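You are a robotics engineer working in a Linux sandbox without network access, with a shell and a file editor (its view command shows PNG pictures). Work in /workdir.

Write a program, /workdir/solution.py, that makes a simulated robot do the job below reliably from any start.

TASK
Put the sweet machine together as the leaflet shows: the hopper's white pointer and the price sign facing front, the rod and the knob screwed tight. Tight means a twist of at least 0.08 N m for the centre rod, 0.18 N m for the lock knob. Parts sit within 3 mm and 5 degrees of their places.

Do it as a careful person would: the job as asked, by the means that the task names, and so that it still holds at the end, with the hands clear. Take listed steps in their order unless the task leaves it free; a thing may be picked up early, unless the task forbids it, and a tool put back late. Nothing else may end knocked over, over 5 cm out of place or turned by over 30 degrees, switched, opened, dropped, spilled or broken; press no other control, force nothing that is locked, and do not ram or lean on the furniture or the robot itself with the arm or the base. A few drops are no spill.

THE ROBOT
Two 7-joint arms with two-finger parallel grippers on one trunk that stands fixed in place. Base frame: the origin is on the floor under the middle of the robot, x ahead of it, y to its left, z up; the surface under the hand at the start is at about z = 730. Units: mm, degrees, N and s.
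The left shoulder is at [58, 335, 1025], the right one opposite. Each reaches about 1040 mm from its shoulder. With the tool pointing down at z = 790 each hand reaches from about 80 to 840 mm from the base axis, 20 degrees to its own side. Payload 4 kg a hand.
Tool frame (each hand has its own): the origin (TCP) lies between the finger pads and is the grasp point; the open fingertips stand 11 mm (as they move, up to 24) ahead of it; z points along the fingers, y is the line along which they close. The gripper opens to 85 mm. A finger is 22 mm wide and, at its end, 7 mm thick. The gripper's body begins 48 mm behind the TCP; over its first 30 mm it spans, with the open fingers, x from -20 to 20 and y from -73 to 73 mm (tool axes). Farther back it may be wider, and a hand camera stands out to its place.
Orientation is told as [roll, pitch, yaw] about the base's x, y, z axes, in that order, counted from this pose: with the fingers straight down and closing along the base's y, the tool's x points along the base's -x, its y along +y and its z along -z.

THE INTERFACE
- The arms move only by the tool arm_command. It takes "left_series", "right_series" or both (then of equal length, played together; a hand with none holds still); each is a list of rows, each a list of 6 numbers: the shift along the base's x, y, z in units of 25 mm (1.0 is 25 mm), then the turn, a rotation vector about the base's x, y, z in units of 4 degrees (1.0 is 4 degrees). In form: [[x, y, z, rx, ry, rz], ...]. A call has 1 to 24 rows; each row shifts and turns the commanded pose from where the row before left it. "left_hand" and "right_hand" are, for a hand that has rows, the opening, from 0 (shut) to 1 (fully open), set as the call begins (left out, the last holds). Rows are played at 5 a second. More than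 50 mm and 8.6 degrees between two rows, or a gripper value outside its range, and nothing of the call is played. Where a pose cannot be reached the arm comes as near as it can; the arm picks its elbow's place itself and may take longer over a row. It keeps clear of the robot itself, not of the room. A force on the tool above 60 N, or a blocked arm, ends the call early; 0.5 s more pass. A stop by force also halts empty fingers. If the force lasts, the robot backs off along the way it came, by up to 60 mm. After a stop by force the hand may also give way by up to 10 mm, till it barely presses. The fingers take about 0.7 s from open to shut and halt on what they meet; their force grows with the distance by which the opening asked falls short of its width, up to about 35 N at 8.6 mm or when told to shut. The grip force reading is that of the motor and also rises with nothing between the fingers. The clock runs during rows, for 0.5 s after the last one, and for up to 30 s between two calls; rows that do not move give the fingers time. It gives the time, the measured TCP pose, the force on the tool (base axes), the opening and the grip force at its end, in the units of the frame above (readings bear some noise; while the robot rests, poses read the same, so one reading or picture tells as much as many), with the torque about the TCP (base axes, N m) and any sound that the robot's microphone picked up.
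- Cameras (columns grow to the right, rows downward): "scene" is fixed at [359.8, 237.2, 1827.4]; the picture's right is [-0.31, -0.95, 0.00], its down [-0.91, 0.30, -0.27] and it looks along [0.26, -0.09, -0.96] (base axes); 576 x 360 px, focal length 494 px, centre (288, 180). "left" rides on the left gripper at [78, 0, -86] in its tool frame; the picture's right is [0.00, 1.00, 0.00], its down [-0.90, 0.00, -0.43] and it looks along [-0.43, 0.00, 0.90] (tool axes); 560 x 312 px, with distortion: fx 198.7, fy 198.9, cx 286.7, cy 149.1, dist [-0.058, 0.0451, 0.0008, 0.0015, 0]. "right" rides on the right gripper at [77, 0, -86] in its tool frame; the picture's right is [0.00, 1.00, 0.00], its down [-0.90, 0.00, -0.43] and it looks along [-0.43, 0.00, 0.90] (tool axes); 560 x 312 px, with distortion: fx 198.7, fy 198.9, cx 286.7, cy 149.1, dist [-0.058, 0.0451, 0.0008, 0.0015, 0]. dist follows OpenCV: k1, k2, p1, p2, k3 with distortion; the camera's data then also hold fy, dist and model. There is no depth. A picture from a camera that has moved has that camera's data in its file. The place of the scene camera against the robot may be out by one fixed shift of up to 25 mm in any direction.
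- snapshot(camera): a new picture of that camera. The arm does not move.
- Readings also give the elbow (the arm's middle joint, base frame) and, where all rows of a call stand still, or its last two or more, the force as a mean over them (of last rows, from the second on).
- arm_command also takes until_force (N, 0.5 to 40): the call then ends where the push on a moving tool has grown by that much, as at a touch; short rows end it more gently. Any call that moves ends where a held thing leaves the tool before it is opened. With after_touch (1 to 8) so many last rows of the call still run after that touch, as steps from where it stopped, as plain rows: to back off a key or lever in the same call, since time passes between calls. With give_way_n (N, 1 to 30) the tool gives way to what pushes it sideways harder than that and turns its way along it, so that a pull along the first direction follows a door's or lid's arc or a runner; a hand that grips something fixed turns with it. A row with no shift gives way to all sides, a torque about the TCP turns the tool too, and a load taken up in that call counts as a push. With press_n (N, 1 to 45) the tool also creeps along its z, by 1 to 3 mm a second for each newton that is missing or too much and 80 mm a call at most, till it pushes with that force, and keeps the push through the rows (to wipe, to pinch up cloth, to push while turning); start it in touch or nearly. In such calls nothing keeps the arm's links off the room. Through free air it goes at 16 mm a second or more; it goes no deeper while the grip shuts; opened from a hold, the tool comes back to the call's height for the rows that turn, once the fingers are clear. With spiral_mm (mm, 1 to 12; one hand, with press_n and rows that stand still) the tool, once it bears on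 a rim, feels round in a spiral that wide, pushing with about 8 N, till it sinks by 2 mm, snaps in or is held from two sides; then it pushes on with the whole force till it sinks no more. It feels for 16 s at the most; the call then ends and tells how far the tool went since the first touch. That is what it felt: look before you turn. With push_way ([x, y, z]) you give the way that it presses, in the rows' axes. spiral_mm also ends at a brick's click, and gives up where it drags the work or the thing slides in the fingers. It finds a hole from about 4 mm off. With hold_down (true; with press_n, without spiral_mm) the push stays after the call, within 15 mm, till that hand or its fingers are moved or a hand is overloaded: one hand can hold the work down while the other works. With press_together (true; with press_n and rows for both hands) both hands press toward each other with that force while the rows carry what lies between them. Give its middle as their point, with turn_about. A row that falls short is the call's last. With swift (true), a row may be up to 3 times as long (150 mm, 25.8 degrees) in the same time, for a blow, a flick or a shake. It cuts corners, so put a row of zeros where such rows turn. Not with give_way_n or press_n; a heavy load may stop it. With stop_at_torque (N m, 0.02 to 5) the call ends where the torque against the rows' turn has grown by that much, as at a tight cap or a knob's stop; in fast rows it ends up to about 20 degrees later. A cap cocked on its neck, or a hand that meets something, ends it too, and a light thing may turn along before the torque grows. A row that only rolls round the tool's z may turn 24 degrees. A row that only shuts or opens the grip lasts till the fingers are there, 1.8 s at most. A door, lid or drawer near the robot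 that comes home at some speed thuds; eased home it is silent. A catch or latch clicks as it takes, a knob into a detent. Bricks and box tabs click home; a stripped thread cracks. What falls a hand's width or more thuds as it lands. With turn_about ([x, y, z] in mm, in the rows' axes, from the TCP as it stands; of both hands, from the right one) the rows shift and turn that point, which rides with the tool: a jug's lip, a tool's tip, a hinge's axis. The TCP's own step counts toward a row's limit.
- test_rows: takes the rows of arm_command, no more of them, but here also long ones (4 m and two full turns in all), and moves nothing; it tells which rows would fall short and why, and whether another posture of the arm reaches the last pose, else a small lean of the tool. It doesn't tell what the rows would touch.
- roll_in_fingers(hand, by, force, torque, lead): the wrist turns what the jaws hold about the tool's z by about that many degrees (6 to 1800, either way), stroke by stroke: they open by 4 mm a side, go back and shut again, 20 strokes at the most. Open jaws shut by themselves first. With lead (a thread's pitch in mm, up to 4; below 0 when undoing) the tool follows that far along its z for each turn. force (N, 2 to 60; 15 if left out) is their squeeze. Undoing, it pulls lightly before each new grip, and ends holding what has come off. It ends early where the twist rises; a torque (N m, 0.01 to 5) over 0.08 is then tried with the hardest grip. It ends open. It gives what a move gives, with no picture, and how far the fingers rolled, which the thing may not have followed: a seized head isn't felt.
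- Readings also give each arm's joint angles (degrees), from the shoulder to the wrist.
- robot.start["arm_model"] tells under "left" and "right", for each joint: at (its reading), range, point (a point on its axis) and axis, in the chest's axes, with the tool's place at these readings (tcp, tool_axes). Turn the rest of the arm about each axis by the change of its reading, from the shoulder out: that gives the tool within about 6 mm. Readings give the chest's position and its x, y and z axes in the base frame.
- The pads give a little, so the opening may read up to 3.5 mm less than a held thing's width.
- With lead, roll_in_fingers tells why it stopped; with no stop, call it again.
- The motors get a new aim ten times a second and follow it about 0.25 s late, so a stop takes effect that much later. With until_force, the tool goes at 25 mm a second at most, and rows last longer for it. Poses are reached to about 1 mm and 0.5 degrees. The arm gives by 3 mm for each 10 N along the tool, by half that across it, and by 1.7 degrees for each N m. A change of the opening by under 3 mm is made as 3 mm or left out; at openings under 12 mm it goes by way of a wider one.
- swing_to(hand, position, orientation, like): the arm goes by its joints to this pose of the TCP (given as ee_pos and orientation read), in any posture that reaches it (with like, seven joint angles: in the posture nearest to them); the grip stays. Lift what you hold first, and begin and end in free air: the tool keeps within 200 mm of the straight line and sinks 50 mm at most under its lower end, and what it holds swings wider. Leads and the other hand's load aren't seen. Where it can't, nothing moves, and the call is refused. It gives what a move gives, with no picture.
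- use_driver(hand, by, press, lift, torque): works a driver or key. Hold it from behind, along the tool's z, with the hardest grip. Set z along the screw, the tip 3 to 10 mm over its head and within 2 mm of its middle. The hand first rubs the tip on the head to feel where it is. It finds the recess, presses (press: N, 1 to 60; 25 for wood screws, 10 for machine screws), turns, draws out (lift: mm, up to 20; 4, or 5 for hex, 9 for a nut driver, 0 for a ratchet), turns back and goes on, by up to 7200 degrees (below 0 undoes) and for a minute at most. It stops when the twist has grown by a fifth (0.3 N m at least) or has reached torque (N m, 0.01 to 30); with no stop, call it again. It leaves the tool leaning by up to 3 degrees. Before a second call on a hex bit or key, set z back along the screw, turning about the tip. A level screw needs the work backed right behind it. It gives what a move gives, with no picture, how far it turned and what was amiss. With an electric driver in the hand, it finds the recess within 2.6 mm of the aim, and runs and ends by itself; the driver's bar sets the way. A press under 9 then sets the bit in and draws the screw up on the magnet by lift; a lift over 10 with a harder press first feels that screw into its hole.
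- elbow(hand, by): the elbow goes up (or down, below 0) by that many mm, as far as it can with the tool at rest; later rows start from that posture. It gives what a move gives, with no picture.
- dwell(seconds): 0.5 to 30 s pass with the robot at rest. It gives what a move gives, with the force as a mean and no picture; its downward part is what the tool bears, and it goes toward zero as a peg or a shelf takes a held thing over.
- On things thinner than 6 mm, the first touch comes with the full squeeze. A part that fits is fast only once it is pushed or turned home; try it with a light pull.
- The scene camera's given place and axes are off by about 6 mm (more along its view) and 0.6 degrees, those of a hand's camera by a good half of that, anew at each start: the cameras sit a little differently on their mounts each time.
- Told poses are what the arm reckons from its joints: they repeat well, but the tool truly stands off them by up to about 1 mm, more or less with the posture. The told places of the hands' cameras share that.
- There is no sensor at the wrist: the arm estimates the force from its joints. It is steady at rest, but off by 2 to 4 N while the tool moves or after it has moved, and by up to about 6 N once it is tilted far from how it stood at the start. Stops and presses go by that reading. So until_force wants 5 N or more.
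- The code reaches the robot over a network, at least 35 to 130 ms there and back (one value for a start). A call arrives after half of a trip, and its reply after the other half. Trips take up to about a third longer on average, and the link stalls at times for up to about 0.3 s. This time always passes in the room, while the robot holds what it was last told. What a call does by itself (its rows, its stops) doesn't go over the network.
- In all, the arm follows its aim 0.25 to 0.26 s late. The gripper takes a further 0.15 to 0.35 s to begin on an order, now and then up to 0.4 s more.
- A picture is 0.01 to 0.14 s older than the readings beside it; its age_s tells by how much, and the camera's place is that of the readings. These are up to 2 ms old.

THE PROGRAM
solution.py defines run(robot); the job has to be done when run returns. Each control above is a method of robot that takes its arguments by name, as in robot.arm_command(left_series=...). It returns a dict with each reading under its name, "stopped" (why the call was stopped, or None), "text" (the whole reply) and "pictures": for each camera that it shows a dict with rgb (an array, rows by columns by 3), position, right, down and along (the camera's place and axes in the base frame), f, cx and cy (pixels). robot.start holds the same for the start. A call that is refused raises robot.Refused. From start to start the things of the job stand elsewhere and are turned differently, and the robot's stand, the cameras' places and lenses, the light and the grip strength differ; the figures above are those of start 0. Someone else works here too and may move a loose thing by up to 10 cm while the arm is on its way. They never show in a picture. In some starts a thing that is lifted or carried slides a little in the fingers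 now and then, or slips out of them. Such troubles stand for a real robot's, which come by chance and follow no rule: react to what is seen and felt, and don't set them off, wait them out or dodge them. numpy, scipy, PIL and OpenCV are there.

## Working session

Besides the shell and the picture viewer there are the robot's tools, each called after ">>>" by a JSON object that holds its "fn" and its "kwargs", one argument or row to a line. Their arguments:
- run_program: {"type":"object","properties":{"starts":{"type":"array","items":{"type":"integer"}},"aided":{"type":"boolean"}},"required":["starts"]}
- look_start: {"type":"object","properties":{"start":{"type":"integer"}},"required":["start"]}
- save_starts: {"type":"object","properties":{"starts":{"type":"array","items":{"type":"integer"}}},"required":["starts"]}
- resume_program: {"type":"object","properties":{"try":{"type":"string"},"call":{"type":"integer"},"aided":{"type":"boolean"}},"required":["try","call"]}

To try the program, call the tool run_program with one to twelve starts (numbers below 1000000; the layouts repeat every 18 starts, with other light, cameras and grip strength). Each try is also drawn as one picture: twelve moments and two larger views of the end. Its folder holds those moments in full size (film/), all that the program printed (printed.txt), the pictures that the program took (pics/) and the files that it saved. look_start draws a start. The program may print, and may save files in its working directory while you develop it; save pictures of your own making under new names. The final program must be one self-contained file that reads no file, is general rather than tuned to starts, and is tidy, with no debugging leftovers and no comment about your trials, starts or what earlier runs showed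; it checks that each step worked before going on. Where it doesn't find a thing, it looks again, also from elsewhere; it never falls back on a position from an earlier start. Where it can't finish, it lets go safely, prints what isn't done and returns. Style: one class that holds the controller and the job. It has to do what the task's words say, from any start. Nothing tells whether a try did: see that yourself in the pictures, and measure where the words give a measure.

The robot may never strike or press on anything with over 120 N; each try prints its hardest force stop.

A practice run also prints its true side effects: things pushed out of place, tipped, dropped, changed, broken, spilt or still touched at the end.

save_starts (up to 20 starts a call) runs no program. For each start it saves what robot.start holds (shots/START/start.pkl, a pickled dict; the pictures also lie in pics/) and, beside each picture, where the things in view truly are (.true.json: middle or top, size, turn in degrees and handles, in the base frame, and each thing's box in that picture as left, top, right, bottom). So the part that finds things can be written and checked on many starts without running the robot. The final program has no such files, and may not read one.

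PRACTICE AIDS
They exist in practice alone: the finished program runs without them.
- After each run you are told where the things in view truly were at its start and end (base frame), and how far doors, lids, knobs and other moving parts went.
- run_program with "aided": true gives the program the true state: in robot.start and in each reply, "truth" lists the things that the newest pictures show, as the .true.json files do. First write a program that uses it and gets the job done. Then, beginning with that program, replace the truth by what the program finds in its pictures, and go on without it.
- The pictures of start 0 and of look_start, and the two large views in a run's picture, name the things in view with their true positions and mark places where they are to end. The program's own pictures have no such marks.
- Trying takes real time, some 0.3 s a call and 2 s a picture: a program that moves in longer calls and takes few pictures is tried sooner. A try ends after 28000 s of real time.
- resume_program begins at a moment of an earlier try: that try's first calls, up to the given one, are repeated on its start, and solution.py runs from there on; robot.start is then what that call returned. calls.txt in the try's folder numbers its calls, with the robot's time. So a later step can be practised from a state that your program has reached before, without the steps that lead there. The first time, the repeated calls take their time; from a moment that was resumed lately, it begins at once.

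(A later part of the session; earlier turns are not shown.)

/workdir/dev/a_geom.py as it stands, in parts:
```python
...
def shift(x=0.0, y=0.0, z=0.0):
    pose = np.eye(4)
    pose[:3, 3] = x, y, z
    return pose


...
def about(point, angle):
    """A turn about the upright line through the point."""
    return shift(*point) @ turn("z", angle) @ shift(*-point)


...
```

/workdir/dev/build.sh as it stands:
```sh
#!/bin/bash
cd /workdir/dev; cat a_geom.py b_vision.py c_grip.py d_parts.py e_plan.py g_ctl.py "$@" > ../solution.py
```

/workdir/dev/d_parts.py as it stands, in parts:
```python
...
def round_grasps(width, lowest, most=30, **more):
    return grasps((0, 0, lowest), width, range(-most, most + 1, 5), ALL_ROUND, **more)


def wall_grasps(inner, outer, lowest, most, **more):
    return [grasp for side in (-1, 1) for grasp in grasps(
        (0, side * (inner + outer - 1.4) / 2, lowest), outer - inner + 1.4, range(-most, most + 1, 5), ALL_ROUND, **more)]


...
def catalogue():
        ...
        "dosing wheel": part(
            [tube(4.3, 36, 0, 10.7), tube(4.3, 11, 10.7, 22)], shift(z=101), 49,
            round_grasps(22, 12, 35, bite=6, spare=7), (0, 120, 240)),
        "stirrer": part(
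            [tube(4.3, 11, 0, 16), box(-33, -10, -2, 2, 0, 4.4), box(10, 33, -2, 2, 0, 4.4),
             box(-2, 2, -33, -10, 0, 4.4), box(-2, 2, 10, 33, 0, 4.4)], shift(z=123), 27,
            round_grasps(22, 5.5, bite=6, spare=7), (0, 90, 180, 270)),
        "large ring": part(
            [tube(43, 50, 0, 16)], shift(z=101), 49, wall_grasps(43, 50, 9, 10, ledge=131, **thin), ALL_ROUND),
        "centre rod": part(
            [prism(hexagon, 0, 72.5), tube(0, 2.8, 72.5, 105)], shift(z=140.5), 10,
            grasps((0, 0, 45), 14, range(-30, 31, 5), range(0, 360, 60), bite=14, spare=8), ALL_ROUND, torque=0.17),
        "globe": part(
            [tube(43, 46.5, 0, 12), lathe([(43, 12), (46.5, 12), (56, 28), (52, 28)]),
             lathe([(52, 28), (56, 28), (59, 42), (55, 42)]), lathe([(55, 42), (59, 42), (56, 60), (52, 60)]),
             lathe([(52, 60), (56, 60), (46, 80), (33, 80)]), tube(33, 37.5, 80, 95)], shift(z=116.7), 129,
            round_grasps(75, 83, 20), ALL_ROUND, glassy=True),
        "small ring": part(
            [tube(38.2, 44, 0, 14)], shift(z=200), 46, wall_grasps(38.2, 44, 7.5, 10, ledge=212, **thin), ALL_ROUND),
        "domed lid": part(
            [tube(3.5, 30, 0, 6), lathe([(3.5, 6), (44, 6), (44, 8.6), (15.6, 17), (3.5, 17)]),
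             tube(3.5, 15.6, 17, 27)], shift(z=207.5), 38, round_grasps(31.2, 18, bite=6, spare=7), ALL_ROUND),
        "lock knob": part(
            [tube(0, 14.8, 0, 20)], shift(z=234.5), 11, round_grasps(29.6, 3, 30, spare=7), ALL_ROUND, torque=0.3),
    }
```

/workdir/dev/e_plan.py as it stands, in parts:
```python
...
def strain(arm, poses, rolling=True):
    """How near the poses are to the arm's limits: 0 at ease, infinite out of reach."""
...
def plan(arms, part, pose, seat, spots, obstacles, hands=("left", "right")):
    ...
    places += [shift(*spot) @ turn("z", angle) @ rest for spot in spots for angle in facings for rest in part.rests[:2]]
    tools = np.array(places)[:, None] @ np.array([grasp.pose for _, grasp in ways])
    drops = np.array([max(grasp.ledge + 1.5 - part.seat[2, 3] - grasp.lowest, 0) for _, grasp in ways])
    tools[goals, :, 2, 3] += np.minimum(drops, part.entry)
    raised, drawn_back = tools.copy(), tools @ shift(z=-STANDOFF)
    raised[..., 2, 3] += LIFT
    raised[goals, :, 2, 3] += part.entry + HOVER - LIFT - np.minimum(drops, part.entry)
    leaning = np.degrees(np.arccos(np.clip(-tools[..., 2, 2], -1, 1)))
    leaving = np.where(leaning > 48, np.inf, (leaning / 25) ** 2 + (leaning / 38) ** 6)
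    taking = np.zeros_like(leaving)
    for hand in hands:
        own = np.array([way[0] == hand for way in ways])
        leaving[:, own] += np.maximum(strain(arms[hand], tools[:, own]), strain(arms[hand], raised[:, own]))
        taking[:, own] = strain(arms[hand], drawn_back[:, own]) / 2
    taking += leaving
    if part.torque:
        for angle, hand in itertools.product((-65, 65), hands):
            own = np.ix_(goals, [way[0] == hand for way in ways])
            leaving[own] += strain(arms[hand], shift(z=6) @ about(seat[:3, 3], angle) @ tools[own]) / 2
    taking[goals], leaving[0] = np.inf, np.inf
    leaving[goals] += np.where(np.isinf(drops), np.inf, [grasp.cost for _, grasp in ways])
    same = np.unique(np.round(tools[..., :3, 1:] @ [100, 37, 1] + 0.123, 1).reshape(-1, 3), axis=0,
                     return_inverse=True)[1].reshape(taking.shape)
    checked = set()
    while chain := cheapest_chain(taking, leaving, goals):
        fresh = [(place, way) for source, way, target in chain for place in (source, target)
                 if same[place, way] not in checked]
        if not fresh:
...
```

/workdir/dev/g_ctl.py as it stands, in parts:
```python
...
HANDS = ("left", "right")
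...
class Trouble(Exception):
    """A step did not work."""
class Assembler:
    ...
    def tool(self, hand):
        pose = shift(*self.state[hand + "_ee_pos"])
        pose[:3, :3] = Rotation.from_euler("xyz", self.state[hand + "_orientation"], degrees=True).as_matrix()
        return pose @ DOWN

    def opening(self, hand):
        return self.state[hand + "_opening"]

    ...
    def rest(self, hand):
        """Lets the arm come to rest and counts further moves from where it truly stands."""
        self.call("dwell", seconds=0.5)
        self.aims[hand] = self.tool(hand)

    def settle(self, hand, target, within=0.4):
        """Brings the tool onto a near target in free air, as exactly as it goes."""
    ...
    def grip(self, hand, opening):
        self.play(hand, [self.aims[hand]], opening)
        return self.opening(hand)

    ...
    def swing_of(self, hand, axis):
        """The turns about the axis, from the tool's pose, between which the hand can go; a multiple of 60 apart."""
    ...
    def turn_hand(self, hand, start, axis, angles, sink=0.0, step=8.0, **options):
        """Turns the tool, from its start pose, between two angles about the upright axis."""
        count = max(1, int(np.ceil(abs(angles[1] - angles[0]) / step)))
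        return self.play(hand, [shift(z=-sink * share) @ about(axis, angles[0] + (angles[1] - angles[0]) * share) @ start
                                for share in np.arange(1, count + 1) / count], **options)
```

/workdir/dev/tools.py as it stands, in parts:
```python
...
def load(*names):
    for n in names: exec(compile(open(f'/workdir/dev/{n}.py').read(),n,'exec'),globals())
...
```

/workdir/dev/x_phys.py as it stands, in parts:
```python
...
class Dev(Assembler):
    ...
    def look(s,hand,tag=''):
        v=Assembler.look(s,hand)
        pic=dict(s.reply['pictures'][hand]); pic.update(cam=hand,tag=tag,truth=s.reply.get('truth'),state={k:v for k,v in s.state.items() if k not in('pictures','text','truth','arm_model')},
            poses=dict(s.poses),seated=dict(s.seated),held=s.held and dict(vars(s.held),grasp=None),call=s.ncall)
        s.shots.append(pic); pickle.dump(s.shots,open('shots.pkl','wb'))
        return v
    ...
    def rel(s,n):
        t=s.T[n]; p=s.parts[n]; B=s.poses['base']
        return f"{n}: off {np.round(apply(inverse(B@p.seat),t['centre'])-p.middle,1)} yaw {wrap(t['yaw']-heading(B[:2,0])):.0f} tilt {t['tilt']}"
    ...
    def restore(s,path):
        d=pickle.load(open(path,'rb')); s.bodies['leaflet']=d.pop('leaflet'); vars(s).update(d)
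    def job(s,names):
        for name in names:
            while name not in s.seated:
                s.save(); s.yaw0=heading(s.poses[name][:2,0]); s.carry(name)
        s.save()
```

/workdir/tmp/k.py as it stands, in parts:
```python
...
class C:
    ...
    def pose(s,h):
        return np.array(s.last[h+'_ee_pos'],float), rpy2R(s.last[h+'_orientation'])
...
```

```bash
cd /workdir; cat shots/1/pics/*scene.true.json | python3 -c "
import json,sys
d=json.load(sys.stdin)
print(type(d))
for t in (d if isinstance(d,list) else d.get('things',d)): print(t)
"; ls shots/1 shots/1/pics; cat tmp/t.py tmp/h.py
```

```text
<class 'dict'>
{'name': 'sweet machine base', 'centre': [564.0, -105.0, 805.0], 'size': [172.0, 162.0, 150.0], 'yaw': -91.0, 'tilt': 0, 'foot_top_z': [730.0, 880.0], 'box': [252, 87, 315, 152]}
{'name': 'coin box', 'centre': [432.0, -198.0, 770.0], 'size': [65.0, 33.0, 81.0], 'yaw': -102.0, 'tilt': 0, 'foot_top_z': [730.0, 811.0], 'box': [318, 131, 342, 153]}
{'name': 'catch dish', 'centre': [356.0, -153.0, 737.0], 'size': [48.0, 48.0, 14.0], 'yaw': 78.0, 'tilt': 0, 'foot_top_z': [730.0, 744.0], 'box': [319, 165, 335, 181]}
{'name': 'chute plate', 'centre': [343.0, -233.0, 739.0], 'size': [65.0, 26.0, 38.0], 'yaw': 5.0, 'tilt': 38, 'foot_top_z': [716.0, 762.0], 'box': [340, 155, 359, 179]}
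{'name': 'coin plate', 'centre': [403.0, -507.0, 739.0], 'size': [65.0, 17.0, 42.0], 'yaw': 78.0, 'tilt': 126, 'foot_top_z': [719.0, 758.0], 'box': [409, 110, 435, 121]}
{'name': 'price sign', 'centre': [538.0, -448.0, 768.0], 'size': [50.0, 3.0, 62.0], 'yaw': -107.0, 'tilt': 0, 'foot_top_z': [737.0, 799.0], 'box': [379, 78, 399, 88]}
{'name': 'hopper', 'centre': [654.0, 263.0, 750.0], 'size': [100.0, 114.0, 41.0], 'yaw': 0.0, 'tilt': 0, 'foot_top_z': [730.0, 771.0], 'box': [155, 119, 186, 159]}
{'name': 'dosing wheel', 'centre': [448.0, -309.0, 741.0], 'size': [72.0, 72.0, 22.0], 'yaw': -117.0, 'tilt': 0, 'foot_top_z': [730.0, 752.0], 'box': [348, 117, 371, 140]}
{'name': 'stirrer', 'centre': [408.0, -19.0, 738.0], 'size': [66.0, 66.0, 16.0], 'yaw': -69.0, 'tilt': 0, 'foot_top_z': [730.0, 746.0], 'box': [272, 167, 288, 182]}
{'name': 'large ring', 'centre': [403.0, 296.0, 738.0], 'size': [100.0, 100.0, 16.0], 'yaw': 179.0, 'tilt': 0, 'foot_top_z': [730.0, 746.0], 'box': [167, 199, 201, 232]}
{'name': 'globe', 'centre': [565.0, 98.0, 777.0], 'size': [118.0, 118.0, 95.0], 'yaw': -139.0, 'tilt': 0, 'foot_top_z': [730.0, 825.0], 'box': [205, 120, 244, 159]}
{'name': 'small ring', 'centre': [406.0, 116.0, 737.0], 'size': [88.0, 88.0, 14.0], 'yaw': 94.0, 'tilt': 0, 'foot_top_z': [730.0, 744.0], 'box': [225, 177, 254, 206]}
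{'name': 'domed lid', 'centre': [595.0, -282.0, 743.0], 'size': [88.0, 88.0, 27.0], 'yaw': -101.0, 'tilt': 0, 'foot_top_z': [730.0, 757.0], 'box': [319, 81, 344, 105]}
{'name': 'centre rod', 'centre': [589.0, -464.0, 789.0], 'size': [16.0, 14.0, 105.0], 'yaw': -107.0, 'tilt': 0, 'foot_top_z': [737.0, 842.0], 'box': [382, 55, 394, 73]}
{'name': 'lock knob', 'centre': [422.0, -111.0, 740.0], 'size': [30.0, 30.0, 20.0], 'yaw': -73.0, 'tilt': 0, 'foot_top_z': [730.0, 750.0], 'box': [301, 154, 310, 164]}
{'name': 'parts block', 'centre': [519.0, -442.0, 743.0], 'size': [80.0, 190.0, 27.0], 'yaw': -107.0, 'tilt': 0, 'foot_top_z': [730.0, 757.0], 'box': [370, 66, 405, 123]}
shots/1:
pics
start.pkl

shots/1/pics:
000_left.json
000_left.png
000_left.true.json
000_right.json
000_right.png
000_right.true.json
000_scene.json
000_scene.png
000_scene.true.json
import json,collections
T=collections.defaultdict(dict)
keys=set()
for s in range(18):
    for c in ['scene','left','right']:
        for t in json.load(open(f'shots/{s}/pics/000_{c}.true.json'))['things']:
            T[t['name']][s]=t; keys|=set(t)
print(keys)
for n in T:
    print(n, set(tuple(t['size']) for t in T[n].values()))
    print('  '+'; '.join(f"{s}:{int(t['centre'][0])},{int(t['centre'][1])},{int(t['centre'][2])} y{int(t['yaw'])}"+(f" T{t['tilt']}" if t['tilt'] else '') for s,t in sorted(T[n].items())))
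import sys; sys.path.insert(0,'dev'); from shapefit import *
V,cams=views('007_start2'); cams.pop('scene')
W,c4=views('006_start4'); cams['r4']=c4['right']
for k,e in pickle.load(open('tmp/cams.pkl','rb')).items(): cams[k].error=e
TR={}; TW={}
for v in V: TR.update(v.truth)
for v in W[:5]: TW.update(v.truth)
def P(t): return shift(t['centre'][0],t['centre'][1],730)@turn('z',t['yaw'])
def tagged(V,k): return [v for v in V if v.tag.startswith(k)]
def near(n,lim,mx=14,mn=0.3):
    c=np.array(TR[n]['centre']); L=[v for v in V[:82] if norm(v.told[:3,3]-c)<lim and in_frame(v,project(v,c),40) and project(v,c)[1]<190 and apply(inverse(v.told),c)[2]>50 and unit(v.told[:3,3]-c)[2]>mn]
    return L[::max(1,len(L)//mx)]
```

View /workdir/runs/013_start1/film.png

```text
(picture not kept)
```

```bash
cd /workdir; cat > dev/x_run.py <<'EOF'

def screw(s,h,name):
    s.look(h,'on '+name); print('  on',s.rel(name))
    p=s.parts[name]; g=s.held.grasp
    start=shift(z=-0.6)@s.tool(h); axis=(start@s.held.offset)[:3,3]
    first,last=s.swing_of(h,axis); print('  swing',first,last)
    s.grip(h,g.width+12)
    s.turn_hand(h,start,axis,(0,first)); s.rest(h); s.settle(h,about(axis,first)@start,0.8); s.grip(h,0); total=0
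    def tz():
        T=s.tool(h); M=np.array(s.state[h+'_moment']); F=np.array(s.state[h+'_contact_force'])
        return 'tool-z %.2f axis %.2f'%(-M@T[:3,2], (M+np.cross((T[:3,3]-axis)/1000,F))[2])
    while total<3000:
        a=first
        while a>last:
            step=40 if total>1600 else 120
            stop=s.turn_hand(h,start,axis,(a,a-step),step/360,step=8 if total<1600 else 4,stop_at_torque=0.5)
            start=shift(z=-step/360)@start; a-=step; total+=step
            print('   total',total,tz())
            if stop:
                s.look(h,'screwed '+name); print(s.rel(name),s.T['base']['yaw'],s.rel('centre rod'),tz())
                for k in range(16):
                    s.turn_hand(h,s.aims[h],axis,(0,-2)); s.rest(h); print('   probe',s.state[h+'_orientation'],tz(),s.opening(h))
                    if k%3==0: s.look(h,'probed '+name); print(s.rel(name),s.T['base']['yaw'],s.rel('centre rod'),s.rel('domed lid'))
                return
        if total>1600: s.look(h,'x'); print(s.rel(name),s.T['base']['yaw'],s.rel('centre rod'))
        s.grip(h,g.width+12); s.turn_hand(h,start,axis,(last,first),step=20,swift=True); s.rest(h); s.settle(h,about(axis,first)@start,0.8); s.grip(h,0)
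    raise Trouble('never tight')
Dev.screw=screw
def run(robot):
    np.set_printoptions(suppress=True)
    d=Dev(robot); d.restore('/workdir/runs/011_start1/state409.pkl')
    for h in HANDS: d.aims[h]=d.tool(h)
    for n in('small ring','domed lid','centre rod'): d.seated[n]=d.parts[n].seat
    p=d.parts['lock knob']; p.grasps=[g for g in p.grasps if abs(g.pose[2,2])<0.95]
    d.job(list(d.parts))
EOF
dev/build.sh x_phys.py x_run.py; head -3 runs/013_start1/calls.txt; sed -n 407,412p runs/013_start1/calls.txt | cut -c1-200
```

```text
1 3.5 s arm_command
2 6.7 s arm_command
3 10.0 s arm_command
407 773.2 s arm_command
408 774.3 s dwell
409 774.4 s snapshot
410 778.3 s arm_command
411 781.3 s arm_command
412 782.3 s dwell
```

>>> {"fn": "resume_program", "kwargs": {
  "try": "011_start1",
  "call": 409,
  "aided": true
}}

```text
start 1: the program crashed; ended at 1104 s after 159 calls; force stops 0; side effects: sm knob is still touched; picture: runs/014_start1/film.png
truly, at the start (base frame, mm): sweet machine base middle [564.0, -105.0, 805.0], turned -91.0 degrees; coin box middle [432.0, -198.0, 770.0], turned -102.0 degrees; catch dish middle [356.0, -153.0, 737.0], turned 78.0 degrees; chute plate middle [343.0, -233.0, 739.0], turned 5.0 degrees; coin plate middle [403.0, -507.0, 739.0], turned 78.0 degrees; price sign middle [538.0, -448.0, 768.0], turned -107.0 degrees; hopper middle [654.0, 263.0, 750.0], turned 0.0 degrees; dosing wheel middle [448.0, -309.0, 741.0], turned -117.0 degrees; stirrer middle [408.0, -19.0, 738.0], turned -69.0 degrees; large ring middle [403.0, 296.0, 738.0], turned 179.0 degrees; globe middle [565.0, 98.0, 777.0], turned -139.0 degrees; small ring middle [406.0, 116.0, 737.0], turned 94.0 degrees; domed lid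 middle [595.0, -282.0, 743.0], turned -101.0 degrees; centre rod middle [589.0, -464.0, 789.0], turned -107.0 degrees; lock knob middle [422.0, -111.0, 740.0], turned -73.0 degrees; parts block middle [519.0, -442.0, 743.0], turned -107.0 degrees
truly, at the end (base frame, mm): sweet machine base middle [565.0, -104.0, 805.0], turned -92.0 degrees; catch dish middle [515.0, -74.0, 749.0], turned -76.0 degrees; chute plate middle [538.0, -73.0, 761.0], turned -92.0 degrees; coin plate middle [543.0, -73.0, 801.0], turned -92.0 degrees; price sign middle [538.0, -161.0, 769.0], turned -91.0 degrees; hopper middle [583.0, -74.0, 839.0], turned -92.0 degrees; dosing wheel middle [591.0, -74.0, 842.0], turned -91.0 degrees; stirrer middle [591.0, -75.0, 861.0], turned -91.0 degrees; large ring middle [591.0, -75.0, 839.0], turned -93.0 degrees; globe middle [590.0, -76.0, 894.0], turned -95.0 degrees; small ring middle [588.0, -76.0, 937.0], turned -97.0 degrees; domed lid middle [590.0, -76.0, 951.0], turned -93.0 degrees; centre rod middle [590.0, -75.0, 923.0], turned -84.0 degrees; lock knob middle [590.0, -75.0, 975.0], turned -94.0 degrees; leaflet middle [834.0, -140.0, 863.0], turned -101.0 degrees; red tape gun middle [511.0, 619.0, 759.0], turned 10.0 degrees
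stop_at_torque': 0.5} -> [588.9, -79.8, 991.9] F[1.6, 0.1, -0.3] M[-0.14, -0.08, 0.42] o=29.3 q=[-7, 38, -44, 76, 13, 58, 37]  
   total 2960 tool-z 0.44 axis 0.43
   #557 t=1084.9 arm_command n=10 {'stop_at_torque': 0.5} -> [586.8, -77.7, 991.5] F[0.2, -1.7, 1.3] M[-0.13, -0.42, 0.38] o=29.9 q=[7, 28, -26, 85, 15, 48, -8]  
   total 3000 tool-z 0.47 axis 0.39
   #558 t=1087.4 arm_command n=10 {'stop_at_torque': 0.5} -> [584.8, -74.3, 991.9] F[-1.1, -3.7, -0.3] M[-0.06, -0.04, 0.33] o=29.6 q=[27, 30, -9, 80, 22, 57, -55]  
   total 3040 tool-z 0.33 axis 0.35
   #559 t=1090.0 arm_command n=10 {'stop_at_torque': 0.5} -> [587.5, -71.5, 992.1] F[-0.2, -2.7, 1.0] M[-0.3, 0.01, 0.35] o=29.3 q=[37, 39, 2, 63, 19, 76, -90]  
   total 3080 tool-z 0.40 axis 0.36
   #560 t=1092.5 arm_command n=10 {'stop_at_torque': 0.5} -> [590.4, -69.5, 992.2] F[-1.4, 0.6, 2.1] M[-0.15, -0.06, 0.42] o=29.9 q=[37, 51, 10, 39, 9, 100, -120]  
   total 3120 tool-z 0.37 axis 0.43
lock knob: off [ 0.3 -0.   0.5] yaw -3 tilt 0 -92.0 centre rod: off [ 0.3 -0.   0. ] yaw 7 tilt 0
   #563 t=1094.6 arm_command n=1 {'right_hand': 0.4894117647058824} -> [590.7, -69.3, 990.8] F[-0.5, 0.2, 0.7] M[-0.06, -0.12, 0.17] o=42.0 q=[37, 52, 10, 38, 9, 100, -120]  
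   #564 t=1099.5 arm_command n=12 {'swift': True} -> [595.0, -78.0, 989.8] F[-1.7, -0.5, 0.6] M[-0.05, -0.35, 0.05] o=42.0 q=[5, 61, -56, 32, 29, 107, 112]  
   #566 t=1101.3 arm_command n=1 {} -> [595.2, -77.9, 991.0] F[-1.3, -0.4, 0.1] M[-0.03, -0.31, 0.03] o=42.0 q=[5, 61, -56, 32, 28, 106, 112]  
   #568 t=1103.5 arm_command n=1 {'right_hand': 0.0} -> [595.1, -78.1, 991.0] F[-1.7, -0.9, 0.1] M[-0.06, -0.27, 0.05] o=29.9 q=[5, 61, -56, 32, 29, 106, 112]  
Traceback (most recent call last):
  File "solution.py", line 1037, in run
    d.job(list(d.parts))
    ~~~~~^^^^^^^^^^^^^^^
  File "solution.py", line 1000, in job
    s.save(); s.yaw0=heading(s.poses[name][:2,0]); s.carry(name)
                                                   ~~~~~~~^^^^^^
  File "solution.py", line 947, in carry
    if r.final and name in('centre rod','lock knob'): s.screw(h,name)
                                                      ~~~~~~~^^^^^^^^
  File "solution.py", line 1029, in screw
    raise Trouble('never tight')
<run_path>.Trouble: never tight
```

```bash
cd /workdir; grep -E "total|lock knob:|heard|crack" runs/014_start1/printed.txt | cut -c1-150; grep -A1 -B1 "total 2[0-2]" runs/014_start1/printed.txt | cut -c1-200 | head -40
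```

```text
  on lock knob: off [ 0.3 -0.   6.5] yaw 120 tilt 0
   total 120 tool-z 0.12 axis 0.04
   total 240 tool-z 0.11 axis 0.15
   total 360 tool-z 0.08 axis 0.08
   total 480 tool-z 0.20 axis 0.19
   total 600 tool-z 0.05 axis 0.06
   total 720 tool-z 0.08 axis 0.18
   total 840 tool-z 0.04 axis -0.02
   total 960 tool-z 0.07 axis 0.18
   total 1080 tool-z 0.12 axis 0.11
   total 1200 tool-z 0.21 axis 0.27
   total 1320 tool-z 0.16 axis 0.15
   total 1440 tool-z 0.18 axis 0.25
   total 1560 tool-z 0.07 axis -0.02
   total 1680 tool-z 0.05 axis 0.10
lock knob: off [ 0.3 -0.   1.5] yaw -121 tilt 0 -91.0 centre rod: off [ 0.3 -0.   0. ] yaw 8 tilt 0
   total 1720 tool-z 0.01 axis 0.01
   total 1760 tool-z 0.07 axis -0.00
   total 1800 tool-z 0.14 axis 0.11
   total 1840 tool-z 0.21 axis 0.26
   total 1880 tool-z 0.17 axis 0.26
   total 1920 tool-z 0.02 axis 0.14
lock knob: off [ 0.3 -0.   1.5] yaw -1 tilt 0 -91.0 centre rod: off [ 0.3 -0.   0. ] yaw 8 tilt 0
   total 1960 tool-z 0.18 axis 0.13
   total 2000 tool-z 0.13 axis 0.09
   total 2040 tool-z 0.11 axis 0.04
   total 2080 tool-z 0.15 axis 0.16
   total 2120 tool-z 0.08 axis 0.23
   total 2160 tool-z 0.37 axis 0.48
lock knob: off [ 0.3 -0.   0.5] yaw 119 tilt 0 -91.0 centre rod: off [ 0.3 -0.   0. ] yaw 8 tilt 0
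   total 2200 tool-z 0.27 axis 0.19
   total 2240 tool-z 0.27 axis 0.32
   total 2280 tool-z 0.35 axis 0.37
   total 2320 tool-z 0.52 axis 0.57
   total 2360 tool-z 0.46 axis 0.48
   total 2400 tool-z 0.23 axis 0.24
lock knob: off [ 0.3 -0.   0.5] yaw 2 tilt 0 -91.0 centre rod: off [ 0.3 -0.   0. ] yaw 8 tilt 0
   total 2440 tool-z 0.06 axis 0.01
   total 2480 tool-z 0.44 axis 0.40
   total 2520 tool-z 0.24 axis 0.30
   total 2560 tool-z 0.29 axis 0.34
   total 2600 tool-z 0.43 axis 0.39
   total 2640 tool-z 0.21 axis 0.41
lock knob: off [ 0.3 -0.   0.5] yaw 0 tilt 0 -91.0 centre rod: off [ 0.3 -0.   0. ] yaw 8 tilt 0
   total 2680 tool-z 0.13 axis 0.08
   total 2720 tool-z 0.52 axis 0.48
   total 2760 tool-z 0.47 axis 0.39
   total 2800 tool-z 0.15 axis 0.12
   total 2840 tool-z 0.51 axis 0.56
   total 2880 tool-z 0.42 axis 0.46
lock knob: off [ 0.3 -0.   0.5] yaw -1 tilt 0 -92.0 centre rod: off [ 0.3 -0.   0. ] yaw 8 tilt 0
   total 2920 tool-z 0.03 axis 0.10
   total 2960 tool-z 0.44 axis 0.43
   total 3000 tool-z 0.47 axis 0.39
   total 3040 tool-z 0.33 axis 0.35
   total 3080 tool-z 0.40 axis 0.36
   total 3120 tool-z 0.37 axis 0.43
lock knob: off [ 0.3 -0.   0.5] yaw -3 tilt 0 -92.0 centre rod: off [ 0.3 -0.   0. ] yaw 7 tilt 0
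   #502 t=968.8 arm_command n=10 {'stop_at_torque': 0.5} -> [588.5, -81.3, 994.9] F[-0.5, -4.3, 1.6] M[-0.02, -0.16, 0.08] o=29.9 q=[-2, 35, -35, 76, 6, 58, 41]  
   total 2000 tool-z 0.13 axis 0.09
   #503 t=971.4 arm_command n=10 {'stop_at_torque': 0.5} -> [585.4, -78.3, 994.8] F[-0.5, -3.0, 1.4] M[-0.21, -0.13, 0.03] o=29.9 q=[13, 27, -17, 84, 10, 49, -4]  
   total 2040 tool-z 0.11 axis 0.04
   #504 t=974.0 arm_command n=10 {'stop_at_torque': 0.5} -> [584.4, -74.2, 994.8] F[-1.8, -3.8, 0.5] M[-0.14, -0.23, 0.13] o=29.9 q=[32, 29, 0, 79, 16, 57, -51]  
   total 2080 tool-z 0.15 axis 0.16
   #505 t=976.5 arm_command n=10 {'stop_at_torque': 0.5} -> [586.5, -70.9, 994.6] F[-2.2, -4.3, 1.6] M[0.18, -0.26, 0.2] o=29.9 q=[41, 39, 11, 63, 13, 76, -87]  
   total 2120 tool-z 0.08 axis 0.23
   #506 t=979.1 arm_command n=10 {'stop_at_torque': 0.5} -> [590.5, -69.4, 994.5] F[-1.3, -0.5, -1.2] M[-0.06, -0.22, 0.47] o=29.9 q=[39, 52, 18, 38, 3, 100, -117]  
   total 2160 tool-z 0.37 axis 0.48
lock knob: off [ 0.3 -0.   0.5] yaw 119 tilt 0 -91.0 centre rod: off [ 0.3 -0.   0. ] yaw 8 tilt 0
--
   #513 t=991.5 arm_command n=10 {'stop_at_torque': 0.5} -> [592.8, -81.9, 994.1] F[-2.6, -3.2, 0.4] M[-0.11, -0.26, 0.21] o=28.7 q=[-3, 48, -46, 57, 13, 81, 78]  
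   total 2200 tool-z 0.27 axis 0.19
   #514 t=994.1 arm_command n=10 {'stop_at_torque': 0.5} -> [588.3, -81.9, 993.6] F[-2.4, -4.0, 2.6] M[-0.11, 0.16, 0.33] o=29.3 q=[-4, 36, -38, 76, 8, 59, 40]  
   total 2240 tool-z 0.27 axis 0.32
   #515 t=996.6 arm_command n=10 {'stop_at_torque': 0.5} -> [586.7, -77.7, 993.5] F[-0.9, -2.0, 1.1] M[0.02, -0.1, 0.36] o=29.6 q=[11, 28, -20, 84, 11, 48, -4]  
   total 2280 tool-z 0.35 axis 0.37
   #516 t=999.6 arm_command n=10 {'stop_at_torque': 0.5} -> [585.3, -74.5, 993.6] F[-1.2, -3.4, 0.4] M[-0.02, -0.07, 0.55] o=29.3 q=[31, 29, -2, 80, 17, 56, -51]  
```

```bash
cd /workdir; export OMP_NUM_THREADS=1
python3 - <<'EOF'
import re
p='dev/e_plan.py'; s=open(p).read()
s=s.replace("leaving = np.where(leaning > 48, np.inf, (leaning / 25) ** 2 + (leaning / 38) ** 6)","leaving = np.where(leaning > 54, np.inf, (leaning / 25) ** 2 + (leaning / 38) ** 6)")
s=s.replace("""        for angle, hand in itertools.product((-65, 65), hands):
            own = np.ix_(goals, [way[0] == hand for way in ways])
            leaving[own] += strain(arms[hand], shift(z=6) @ about(seat[:3, 3], angle) @ tools[own]) / 2
""","""        for (angle, most), hand in itertools.product(((-65, 4), (-35, np.inf), (35, np.inf), (65, 4)), hands):
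            own = np.ix_(goals, [way[0] == hand for way in ways])
            turned = shift(z=6) @ about(seat[:3, 3], angle) @ tools[own]
            leaving[own] += np.minimum(strain(arms[hand], turned) / 2, most)
""")
open(p,'w').write(s)
p='dev/d_parts.py'; s=open(p).read()
s=s.replace("wall_grasps(38.2, 44, 7.5, 10,","wall_grasps(38.2, 44, 6.5, 20,").replace("wall_grasps(43, 50, 9, 10,","wall_grasps(43, 50, 8, 15,").replace("round_grasps(29.6, 3, 30,","round_grasps(29.6, 3, 40,")
open(p,'w').write(s)
EOF
(python3 tmp/p.py "range(0,9)" > tmp/p1.txt &  python3 tmp/p.py "range(9,18)" > tmp/p2.txt; wait); cat tmp/p1.txt tmp/p2.txt
```

```text
start 0 [699.  77.] -173.0
   coin box right legs 1 (25, 634, 46, 115) (25, 707, 75, -97) drop 18 [704.  37.] 0.0
   chute plate left legs 1 (35, 479, 37, 50) (5, 696, 81, 118) drop 64 [694. 118.] 0.1
   price sign right legs 1 (10, 535, 44, 79) (10, 666, 60, -38) drop 0 [606. 117.] 0.0
   coin plate left legs 3 (1, 623, 55, -32) (1, 507, 37, 0) drop 0 [567. 197.] 1.7
   coin plate right legs 2 (36, 660, 57, -101) (38, 566, 68, 34) drop 0 [460. -65.] 0.4
   coin plate right legs 1 (23, 455, 36, -56) (30, 720, 76, 77) drop 22 [694. 118.] 0.1
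   hopper left legs 1 (15, 681, 56, -37) (15, 669, 75, 100) drop 0 [699.  77.] 0.1
   dosing wheel right legs 1 (25, 690, 43, -1) (25, 649, 48, -40) drop 0 [699.  77.] 0.1
   stirrer left legs 1 (5, 472, 32, -63) (5, 682, 73, -1) drop 0 [699.  77.] 0.3
   centre rod right legs 2 (0, 605, 57, -113) (0, 487, 41, -29) drop 0 [ 480. -100.] 0.0
   centre rod left legs 1 (10, 574, 46, 56) (10, 672, 71, -1) drop 0 [699.  77.] 0.0
   globe left legs 1 (15, 640, 63, 86) (15, 647, 61, -1) drop 0 [699.  77.] 0.0
   small ring left legs 1 (10, 441, 30, -97) (10, 670, 76, -48) drop 7 [699.  77.] 0.8
   domed lid left legs 1 (15, 674, 54, 41) (15, 657, 66, -1) drop 0 [699.  77.] 0.0
   lock knob left legs 1 (15, 637, 61, 108) (15, 662, 68, -1) drop 0 [699.  77.] 0.4
start 1 [590. -75.] -91.0
   coin box right legs 1 (5, 445, 42, -26) (5, 666, 76, -23) drop 18 [631. -75.] 0.1
   chute plate right legs 1 (25, 298, 27, -15) (15, 640, 80, 156) drop 64 [549. -74.] 0.1
   price sign right legs 1 (5, 503, 44, 77) (5, 528, 49, 62) drop 0 [ 538. -161.] 0.0
   coin plate right legs 2 (36, 574, 77, 6) (37, 461, 50, 149) drop 0 [ 470. -210.] 0.5
   coin plate right legs 1 (32, 480, 52, -145) (20, 662, 88, -22) drop 22 [549. -74.] 0.1
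   hopper left legs 1 (10, 532, 36, 44) (10, 653, 62, -30) drop 0 [590. -75.] 0.6
   dosing wheel right legs 1 (5, 408, 30, 48) (5, 624, 69, 58) drop 0 [590. -75.] 0.3
   globe right legs 1 (5, 662, 67, -63) (5, 608, 66, 3) drop 0 [590. -75.] 0.0
start 2 [604.  30.] -178.0
   coin box right legs 1 (5, 437, 37, -81) (5, 635, 64, -114) drop 18 [605. -11.] 0.1
   chute plate right legs 1 (25, 618, 78, -7) (15, 646, 60, 67) drop 64 [602.  71.] 0.1
   price sign right legs 1 (5, 402, 31, 89) (5, 599, 53, -44) drop 0 [515.  77.] 0.1
   coin plate left legs 2 (20, 656, 42, -30) (18, 525, 30, 109) drop 0 [450. -94.] 0.4
   coin plate right legs 1 (28, 396, 30, -41) (25, 620, 54, 81) drop 22 [602.  71.] 0.1
   hopper left legs 1 (10, 554, 42, -110) (10, 639, 74, 52) drop 0 [604.  30.] 0.9
   centre rod right legs 1 (5, 453, 37, 88) (5, 666, 75, -1) drop 0 [604.  30.] 0.0
   globe left legs 1 (10, 526, 46, 83) (10, 615, 62, -16) drop 0 [604.  30.] 0.0
   domed lid right legs 1 (10, 608, 59, -123) (10, 653, 71, -2) drop 0 [604.  30.] 0.0
   lock knob left legs 1 (5, 459, 34, -119) (5, 658, 78, 1) drop 0 [604.  30.] 0.7
start 3 [731. -42.] -94.0
   coin box right legs 1 (20, 630, 69, 118) (20, 681, 57, -35) drop 18 [771. -45.] 0.0
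   chute plate right legs 1 (40, 598, 77, 32) (0, 708, 82, 150) drop 64 [690. -39.] 0.1
   price sign right legs 1 (10, 627, 62, 79) (10, 679, 76, 60) drop 0 [ 675. -126.] 0.1
   coin plate right legs 2 (36, 612, 76, 34) (37, 672, 77, 123) drop 0 [540.  80.] 0.4
   coin plate right legs 1 (52, 679, 84, -127) (0, 708, 82, -29) drop 22 [690. -39.] 0.1
   hopper left legs 2 (0, 661, 64, -10) (0, 555, 47, 66) drop 0 [520. -30.] 0.4
   hopper right legs 1 (15, 622, 64, -122) (15, 655, 58, 37) drop 0 [731. -42.] 0.2
   dosing wheel right legs 1 (30, 723, 49, -8) (30, 584, 28, -28) drop 0 [731. -42.] 0.1
   stirrer right legs 1 (10, 655, 52, -5) (10, 695, 71, 2) drop 0 [731. -42.] 0.2
   large ring left legs 1 (15, 461, 34, -109) (15, 694, 69, -38) drop 24 [731. -42.] 0.1
   centre rod right legs 1 (25, 562, 31, -59) (25, 629, 46, 3) drop 0 [731. -42.] 0.0
   globe left legs 2 (10, 673, 61, 0) (10, 542, 54, 113) drop 0 [525. 110.] 0.0
   globe right legs 1 (20, 634, 63, 96) (20, 659, 58, 3) drop 0 [731. -42.] 0.0
   small ring right legs 1 (15, 692, 56, -27) (15, 683, 72, -29) drop 7 [731. -42.] 0.2
   domed lid right legs 1 (20, 600, 34, 35) (20, 668, 62, 3) drop 0 [731. -42.] 0.0
   lock knob right legs 1 (20, 560, 53, 123) (20, 678, 67, 22) drop 0 [731. -42.] 0.4
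start 4 [631. -67.] -94.0
   coin box right legs 1 (5, 388, 27, -38) (5, 657, 65, -29) drop 18 [671. -70.] 0.0
   chute plate left legs 1 (45, 704, 46, 79) (45, 475, 32, -44) drop 23 [590. -64.] 0.1
   price sign right legs 1 (5, 569, 56, -41) (5, 546, 47, -106) drop 0 [ 575. -151.] 0.1
   coin plate left legs 2 (36, 498, 32, -55) (37, 571, 40, -111) drop 0 [ 455. -200.] 0.3
   coin plate right legs 1 (38, 350, 38, -14) (15, 680, 87, 153) drop 22 [590. -64.] 0.1
   hopper left legs 1 (10, 612, 65, -6) (10, 652, 66, 115) drop 0 [631. -67.] 0.4
   dosing wheel right legs 1 (10, 692, 61, 7) (10, 597, 52, 19) drop 0 [631. -67.] 0.1
   globe left legs 1 (20, 664, 63, 78) (20, 627, 52, 1) drop 0 [631. -67.] 0.0
   domed lid right legs 1 (5, 561, 43, 18) (5, 659, 77, 1) drop 0 [631. -67.] 0.0
   lock knob right legs 1 (5, 483, 38, 124) (5, 664, 79, 1) drop 0 [631. -67.] 0.4
start 5 [718.  87.] -91.0
   catch dish left legs 1 (5, 686, 65, 124) (5, 608, 50, -138) drop 0 [641.  89.] 0.9
   coin box right legs 1 (30, 540, 56, -123) (30, 691, 52, -49) drop 18 [759.  87.] 0.0
   chute plate left legs 1 (35, 667, 78, 125) (5, 699, 84, 19) drop 64 [677.  88.] 0.1
   price sign right legs 1 (10, 498, 44, -76) (10, 672, 65, -112) drop 0 [666.   1.] 0.0
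   coin plate right legs 3 (1, 653, 62, -24) (1, 658, 62, 105) drop 0 [ 723. -367.] 1.4
   coin plate right legs 2 (36, 632, 60, -114) (38, 352, 33, -11) drop 0 [ 500. -133.] 0.3
   coin plate left legs 1 (47, 618, 66, -128) (5, 699, 84, 19) drop 22 [677.  88.] 0.1
   hopper left legs 1 (10, 642, 51, 22) (10, 661, 69, -77) drop 0 [718.  87.] 0.3
   dosing wheel right legs 1 (20, 683, 51, -41) (20, 683, 56, -5) drop 0 [718.  87.] 0.1
   stirrer left legs 1 (10, 485, 38, 114) (10, 664, 64, -11) drop 0 [718.  87.] 0.2
   centre rod left legs 1 (25, 712, 55, 27) (25, 598, 42, 7) drop 0 [718.  87.] 0.0
   globe left legs 1 (20, 548, 30, 5) (20, 629, 53, 6) drop 0 [718.  87.] 0.0
   small ring left legs 1 (10, 486, 31, 70) (10, 678, 76, -24) drop 7 [718.  87.] 0.7
   domed lid left legs 1 (20, 684, 48, -4) (20, 649, 62, -33) drop 0 [718.  87.] 0.0
   lock knob left legs 1 (20, 639, 65, 119) (20, 643, 60, 6) drop 0 [718.  87.] 0.3
start 6 [ 631. -129.] -94.0
   catch dish left legs 1 (5, 678, 64, 118) (5, 659, 61, -121) drop 0 [ 554. -124.] 0.8
   chute plate right legs 1 (25, 476, 54, -23) (15, 659, 83, 159) drop 64 [ 590. -126.] 0.2
   price sign right legs 1 (10, 541, 52, -61) (10, 525, 45, -91) drop 0 [ 575. -213.] 0.1
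   coin plate right legs 3 (4, 691, 66, -10) (4, 689, 71, -113) drop 0 [ 738. -253.] 0.8
   coin plate right legs 2 (36, 639, 58, 110) (38, 425, 47, -24) drop 0 [ 450. -316.] 0.3
   coin plate right legs 1 (32, 450, 49, -150) (20, 682, 92, -20) drop 22 [ 590. -126.] 0.1
   hopper left legs 1 (15, 584, 41, 59) (15, 658, 59, 40) drop 0 [ 631. -129.] 0.3
   dosing wheel right legs 1 (5, 683, 64, 3) (5, 632, 69, -103) drop 0 [ 631. -129.] 0.2
   large ring left legs 1 (10, 438, 31, -106) (10, 683, 71, -41) drop 24 [ 631. -129.] 1.0
   globe right legs 1 (5, 663, 65, 38) (5, 625, 69, 6) drop 0 [ 631. -129.] 0.0
start 7 [ 602. -121.] -96.0
   catch dish right legs 1 (5, 386, 28, 3) (5, 501, 36, 126) drop 0 [ 525. -113.] 0.8
   coin box right legs 1 (5, 472, 42, 77) (5, 659, 75, -23) drop 18 [ 642. -125.] 0.1
   chute plate right legs 1 (25, 546, 67, -4) (15, 633, 78, 156) drop 64 [ 561. -117.] 0.1
   price sign right legs 1 (5, 464, 38, 90) (5, 521, 48, 61) drop 0 [ 543. -203.] 0.0
   coin plate right legs 2 (36, 450, 41, 142) (38, 479, 54, -30) drop 0 [ 445. -148.] 1.0
   coin plate right legs 1 (27, 453, 44, -140) (25, 677, 95, -22) drop 22 [ 561. -117.] 0.1
   hopper left legs 1 (10, 542, 51, 43) (10, 659, 66, 118) drop 0 [ 602. -121.] 0.4
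   large ring left legs 1 (5, 425, 30, -112) (5, 675, 74, 49) drop 24 [ 602. -121.] 0.5
   globe right legs 1 (5, 655, 65, 119) (5, 614, 70, 118) drop 0 [ 602. -121.] 0.0
   lock knob right legs 1 (5, 408, 30, 6) (5, 658, 86, 59) drop 0 [ 602. -121.] 0.4
start 8 [ 597. -184.] -176.0
   catch dish left legs 1 (5, 600, 49, 122) (5, 682, 66, 114) drop 0 [ 592. -108.] 0.8
   coin box right legs 1 (5, 423, 30, 7) (5, 566, 55, 88) drop 18 [ 600. -225.] 0.0
   chute plate right legs 1 (0, 305, 14, 46) (40, 555, 61, -56) drop 64 [ 595. -143.] 0.2
   price sign right legs 1 (10, 444, 36, 86) (10, 550, 59, -15) drop 0 [ 507. -140.] 0.0
   coin plate right legs 2 (36, 478, 51, -34) (37, 536, 53, 133) drop 0 [460.  32.] 0.4
   coin plate right legs 1 (28, 607, 67, 47) (25, 559, 55, 106) drop 22 [ 595. -143.] 0.1
   hopper left legs 1 (15, 425, 27, 97) (15, 671, 61, 37) drop 0 [ 597. -184.] 0.2
start 9 [677.  63.] -86.0
   coin box right legs 1 (20, 630, 76, -141) (20, 685, 58, -36) drop 18 [718.  66.] 0.0
   chute plate left legs 1 (30, 642, 35, 59) (10, 696, 87, 26) drop 64 [636.  61.] 0.1
   price sign right legs 1 (10, 581, 51, -99) (10, 636, 59, -104) drop 0 [633. -27.] 0.1
   coin plate NO PLAN 0.1
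   hopper left legs 1 (10, 661, 63, -89) (10, 620, 56, 29) drop 0 [677.  63.] 0.5
   dosing wheel right legs 1 (20, 688, 49, -12) (20, 655, 55, 42) drop 0 [677.  63.] 0.1
   stirrer left legs 1 (5, 640, 56, 55) (5, 667, 71, 29) drop 0 [677.  63.] 0.4
   centre rod right legs 1 (25, 569, 42, -84) (25, 631, 47, 1) drop 0 [677.  63.] 0.0
   globe left legs 1 (15, 547, 36, -21) (15, 629, 59, -2) drop 0 [677.  63.] 0.0
   small ring left legs 1 (5, 517, 42, 116) (5, 671, 80, -47) drop 7 [677.  63.] 1.0
   domed lid left legs 1 (10, 675, 57, 4) (10, 667, 74, -2) drop 0 [677.  63.] 0.0
   lock knob left legs 1 (10, 488, 31, -71) (10, 673, 76, -2) drop 0 [677.  63.] 0.2
start 10 [694.  53.] -95.0
   coin box right legs 1 (20, 599, 58, -102) (20, 698, 63, -44) drop 18 [735.  50.] 0.0
   chute plate right legs 2 (0, 564, 48, -5) (0, 612, 55, 72) drop 0 [ 645. -181.] 0.1
   chute plate left legs 1 (35, 665, 49, -87) (5, 695, 83, 18) drop 64 [653.  57.] 0.1
   price sign right legs 1 (5, 496, 43, 84) (5, 673, 73, 53) drop 0 [637. -29.] 0.0
   coin plate right legs 2 (36, 501, 53, 142) (38, 337, 34, -7) drop 0 [ 485. -133.] 0.2
   coin plate left legs 1 (47, 610, 65, -129) (5, 695, 83, 18) drop 22 [653.  57.] 0.1
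   hopper left legs 1 (10, 578, 49, 92) (10, 657, 69, 101) drop 0 [694.  53.] 0.6
   dosing wheel right legs 1 (15, 605, 38, -8) (15, 674, 60, 10) drop 0 [694.  53.] 0.1
   stirrer left legs 1 (5, 478, 34, -78) (5, 687, 75, 4) drop 0 [694.  53.] 0.3
   centre rod left legs 1 (25, 718, 59, 36) (25, 594, 42, 6) drop 0 [694.  53.] 0.0
   globe left legs 1 (20, 557, 38, -55) (20, 625, 52, 5) drop 0 [694.  53.] 0.0
   small ring left legs 1 (10, 436, 31, -110) (10, 674, 75, -25) drop 7 [694.  53.] 0.6
   domed lid right legs 1 (20, 677, 46, 1) (20, 678, 65, -8) drop 0 [694.  53.] 0.0
   lock knob left legs 1 (15, 517, 34, -82) (15, 667, 69, 4) drop 0 [694.  53.] 0.3
start 11 [ 553. -212.] -180.0
   coin box right legs 1 (5, 361, 30, -72) (5, 508, 48, -91) drop 18 [ 553. -254.] 0.1
   chute plate left legs 1 (40, 709, 30, 13) (0, 717, 85, -44) drop 64 [ 553. -172.] 0.2
   price sign right legs 1 (10, 390, 30, 84) (10, 497, 52, -17) drop 0 [ 465. -162.] 0.0
   coin plate left legs 2 (36, 678, 25, 1) (38, 627, 53, 71) drop 0 [675.  26.] 0.2
   coin plate right legs 1 (27, 638, 53, 93) (25, 501, 48, -69) drop 22 [ 553. -172.] 0.1
   hopper left legs 1 (15, 531, 40, 87) (15, 658, 57, 19) drop 0 [ 553. -212.] 0.3
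   lock knob right legs 1 (5, 370, 26, 1) (5, 599, 80, -12) drop 0 [ 553. -212.] 0.5
start 12 [501. -87.] -98.0
   catch dish left legs 1 (5, 680, 64, 131) (5, 537, 41, -117) drop 0 [425. -76.] 0.7
   chute plate right legs 1 (15, 682, 76, -127) (25, 594, 79, -26) drop 64 [460. -81.] 0.1
   price sign right legs 1 (10, 367, 32, -52) (10, 400, 28, -98) drop 0 [ 439. -167.] 0.0
   coin plate right legs 2 (36, 571, 77, -2) (37, 592, 59, 125) drop 0 [ 645. -226.] 0.2
   coin plate right legs 1 (27, 653, 73, -126) (25, 594, 79, -26) drop 22 [460. -81.] 0.1
   hopper left legs 1 (10, 527, 50, -42) (10, 643, 66, -104) drop 0 [501. -87.] 1.1
start 13 [ 618. -130.] 149.0
   coin box right legs 1 (5, 505, 48, 46) (5, 559, 51, -133) drop 18 [ 597. -165.] 0.1
   chute plate right legs 1 (15, 517, 27, -45) (25, 536, 35, -111) drop 64 [639. -95.] 0.2
   price sign right legs 1 (10, 487, 42, 81) (10, 624, 66, -52) drop 0 [569. -42.] 0.1
   coin plate left legs 2 (36, 511, 41, -52) (37, 580, 33, 102) drop 0 [ 460. -245.] 0.4
   coin plate right legs 1 (28, 574, 71, -14) (25, 536, 35, 68) drop 22 [639. -95.] 0.1
   hopper left legs 1 (10, 667, 70, -122) (10, 677, 70, 58) drop 0 [ 618. -130.] 0.3
   large ring left legs 1 (10, 486, 37, -101) (10, 674, 69, 40) drop 24 [ 618. -130.] 0.4
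   globe right legs 1 (10, 687, 64, -7) (10, 607, 65, -58) drop 0 [ 618. -130.] 0.0
   domed lid right legs 1 (5, 688, 65, 7) (5, 655, 82, -99) drop 0 [ 618. -130.] 0.0
start 14 [ 608. -154.] 180.0
   coin box right legs 1 (5, 510, 45, 87) (5, 576, 56, -98) drop 18 [ 608. -196.] 0.1
   chute plate right legs 1 (25, 491, 57, 21) (15, 580, 54, 86) drop 64 [ 608. -114.] 0.1
   price sign right legs 1 (10, 479, 41, 82) (10, 575, 62, -21) drop 0 [ 520. -104.] 0.0
   coin plate right legs 2 (36, 657, 74, 124) (38, 432, 51, 20) drop 0 [ 405. -259.] 0.2
   coin plate right legs 1 (28, 363, 34, -26) (25, 567, 53, 99) drop 22 [ 608. -114.] 0.1
   hopper left legs 1 (15, 654, 58, 79) (15, 663, 63, -56) drop 0 [ 608. -154.] 0.2
   dosing wheel right legs 1 (15, 696, 56, 1) (15, 519, 38, -27) drop 0 [ 608. -154.] 0.1
   large ring left legs 1 (10, 507, 44, 123) (10, 682, 72, -51) drop 24 [ 608. -154.] 0.8
   globe right legs 1 (10, 669, 61, 26) (10, 614, 71, -86) drop 0 [ 608. -154.] 0.0
start 15 [649.   2.] -105.0
   coin box right legs 1 (15, 696, 61, -24) (15, 661, 60, -52) drop 18 [688.  -9.] 0.0
   chute plate left legs 1 (30, 667, 32, 23) (10, 702, 90, 13) drop 64 [609.  13.] 0.1
   price sign right legs 1 (10, 492, 44, 70) (10, 628, 68, 40) drop 0 [578. -69.] 0.1
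   coin plate left legs 2 (36, 475, 24, -51) (37, 665, 78, -126) drop 0 [ 438. -150.] 0.2
   coin plate left legs 1 (42, 630, 70, 127) (10, 702, 90, 13) drop 22 [609.  13.] 0.1
   hopper left legs 1 (10, 640, 58, -78) (10, 629, 57, 13) drop 0 [649.   2.] 0.7
   dosing wheel right legs 1 (10, 686, 59, 5) (10, 648, 61, -34) drop 0 [649.   2.] 0.1
   stirrer left legs 1 (5, 466, 31, 71) (5, 669, 71, 0) drop 0 [649.   2.] 0.5
   centre rod right legs 1 (10, 493, 34, -43) (10, 662, 69, 0) drop 0 [649.   2.] 0.0
   globe left legs 1 (15, 516, 32, 16) (15, 635, 59, 0) drop 0 [649.   2.] 0.0
   small ring left legs 1 (5, 457, 37, -7) (5, 676, 82, 118) drop 7 [649.   2.] 1.0
   domed lid right legs 1 (10, 568, 53, 120) (10, 675, 75, 0) drop 0 [649.   2.] 0.0
   lock knob left legs 1 (10, 573, 51, -117) (10, 678, 77, 0) drop 0 [649.   2.] 0.6
start 16 [601. -51.] -6.0
   catch dish right legs 1 (5, 412, 30, 25) (5, 564, 46, -110) drop 0 [ 593. -128.] 0.9
   coin box right legs 1 (5, 394, 27, 14) (5, 666, 75, -129) drop 18 [605. -11.] 0.0
   chute plate right legs 2 (10, 693, 64, -49) (10, 429, 33, 126) drop 0 [ 470. -345.] 0.2
   chute plate left legs 1 (25, 646, 35, -30) (15, 657, 63, 110) drop 64 [597. -92.] 0.2
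   price sign right legs 1 (5, 539, 48, -90) (5, 645, 60, -28) drop 0 [ 683. -110.] 0.0
   coin plate right legs 2 (31, 651, 86, -164) (43, 390, 44, -16) drop 0 [ 475. -270.] 0.3
   coin plate left legs 1 (27, 633, 46, -83) (25, 633, 56, 97) drop 22 [597. -92.] 0.1
   hopper left legs 1 (10, 654, 72, 25) (10, 621, 61, 112) drop 0 [601. -51.] 0.8
   dosing wheel right legs 1 (20, 698, 51, 6) (20, 522, 32, 20) drop 0 [601. -51.] 0.1
   globe left legs 1 (15, 648, 65, 90) (15, 624, 58, 0) drop 0 [601. -51.] 0.0
start 17 [519. -46.] -94.0
   coin box left legs 1 (5, 474, 45, -32) (5, 667, 76, 31) drop 18 [559. -49.] 0.1
   chute plate right legs 1 (5, 325, 12, 33) (35, 667, 98, -26) drop 64 [478. -43.] 0.2
   price sign right legs 1 (10, 425, 37, 65) (10, 492, 48, 45) drop 0 [ 463. -130.] 0.1
   coin plate right legs 2 (36, 526, 60, -34) (37, 546, 54, 132) drop 0 [ 600. -226.] 0.5
   coin plate left legs 1 (32, 650, 45, -81) (20, 663, 87, 30) drop 22 [478. -43.] 0.1
   hopper left legs 1 (10, 553, 42, 107) (10, 640, 77, 28) drop 0 [519. -46.] 0.9
```

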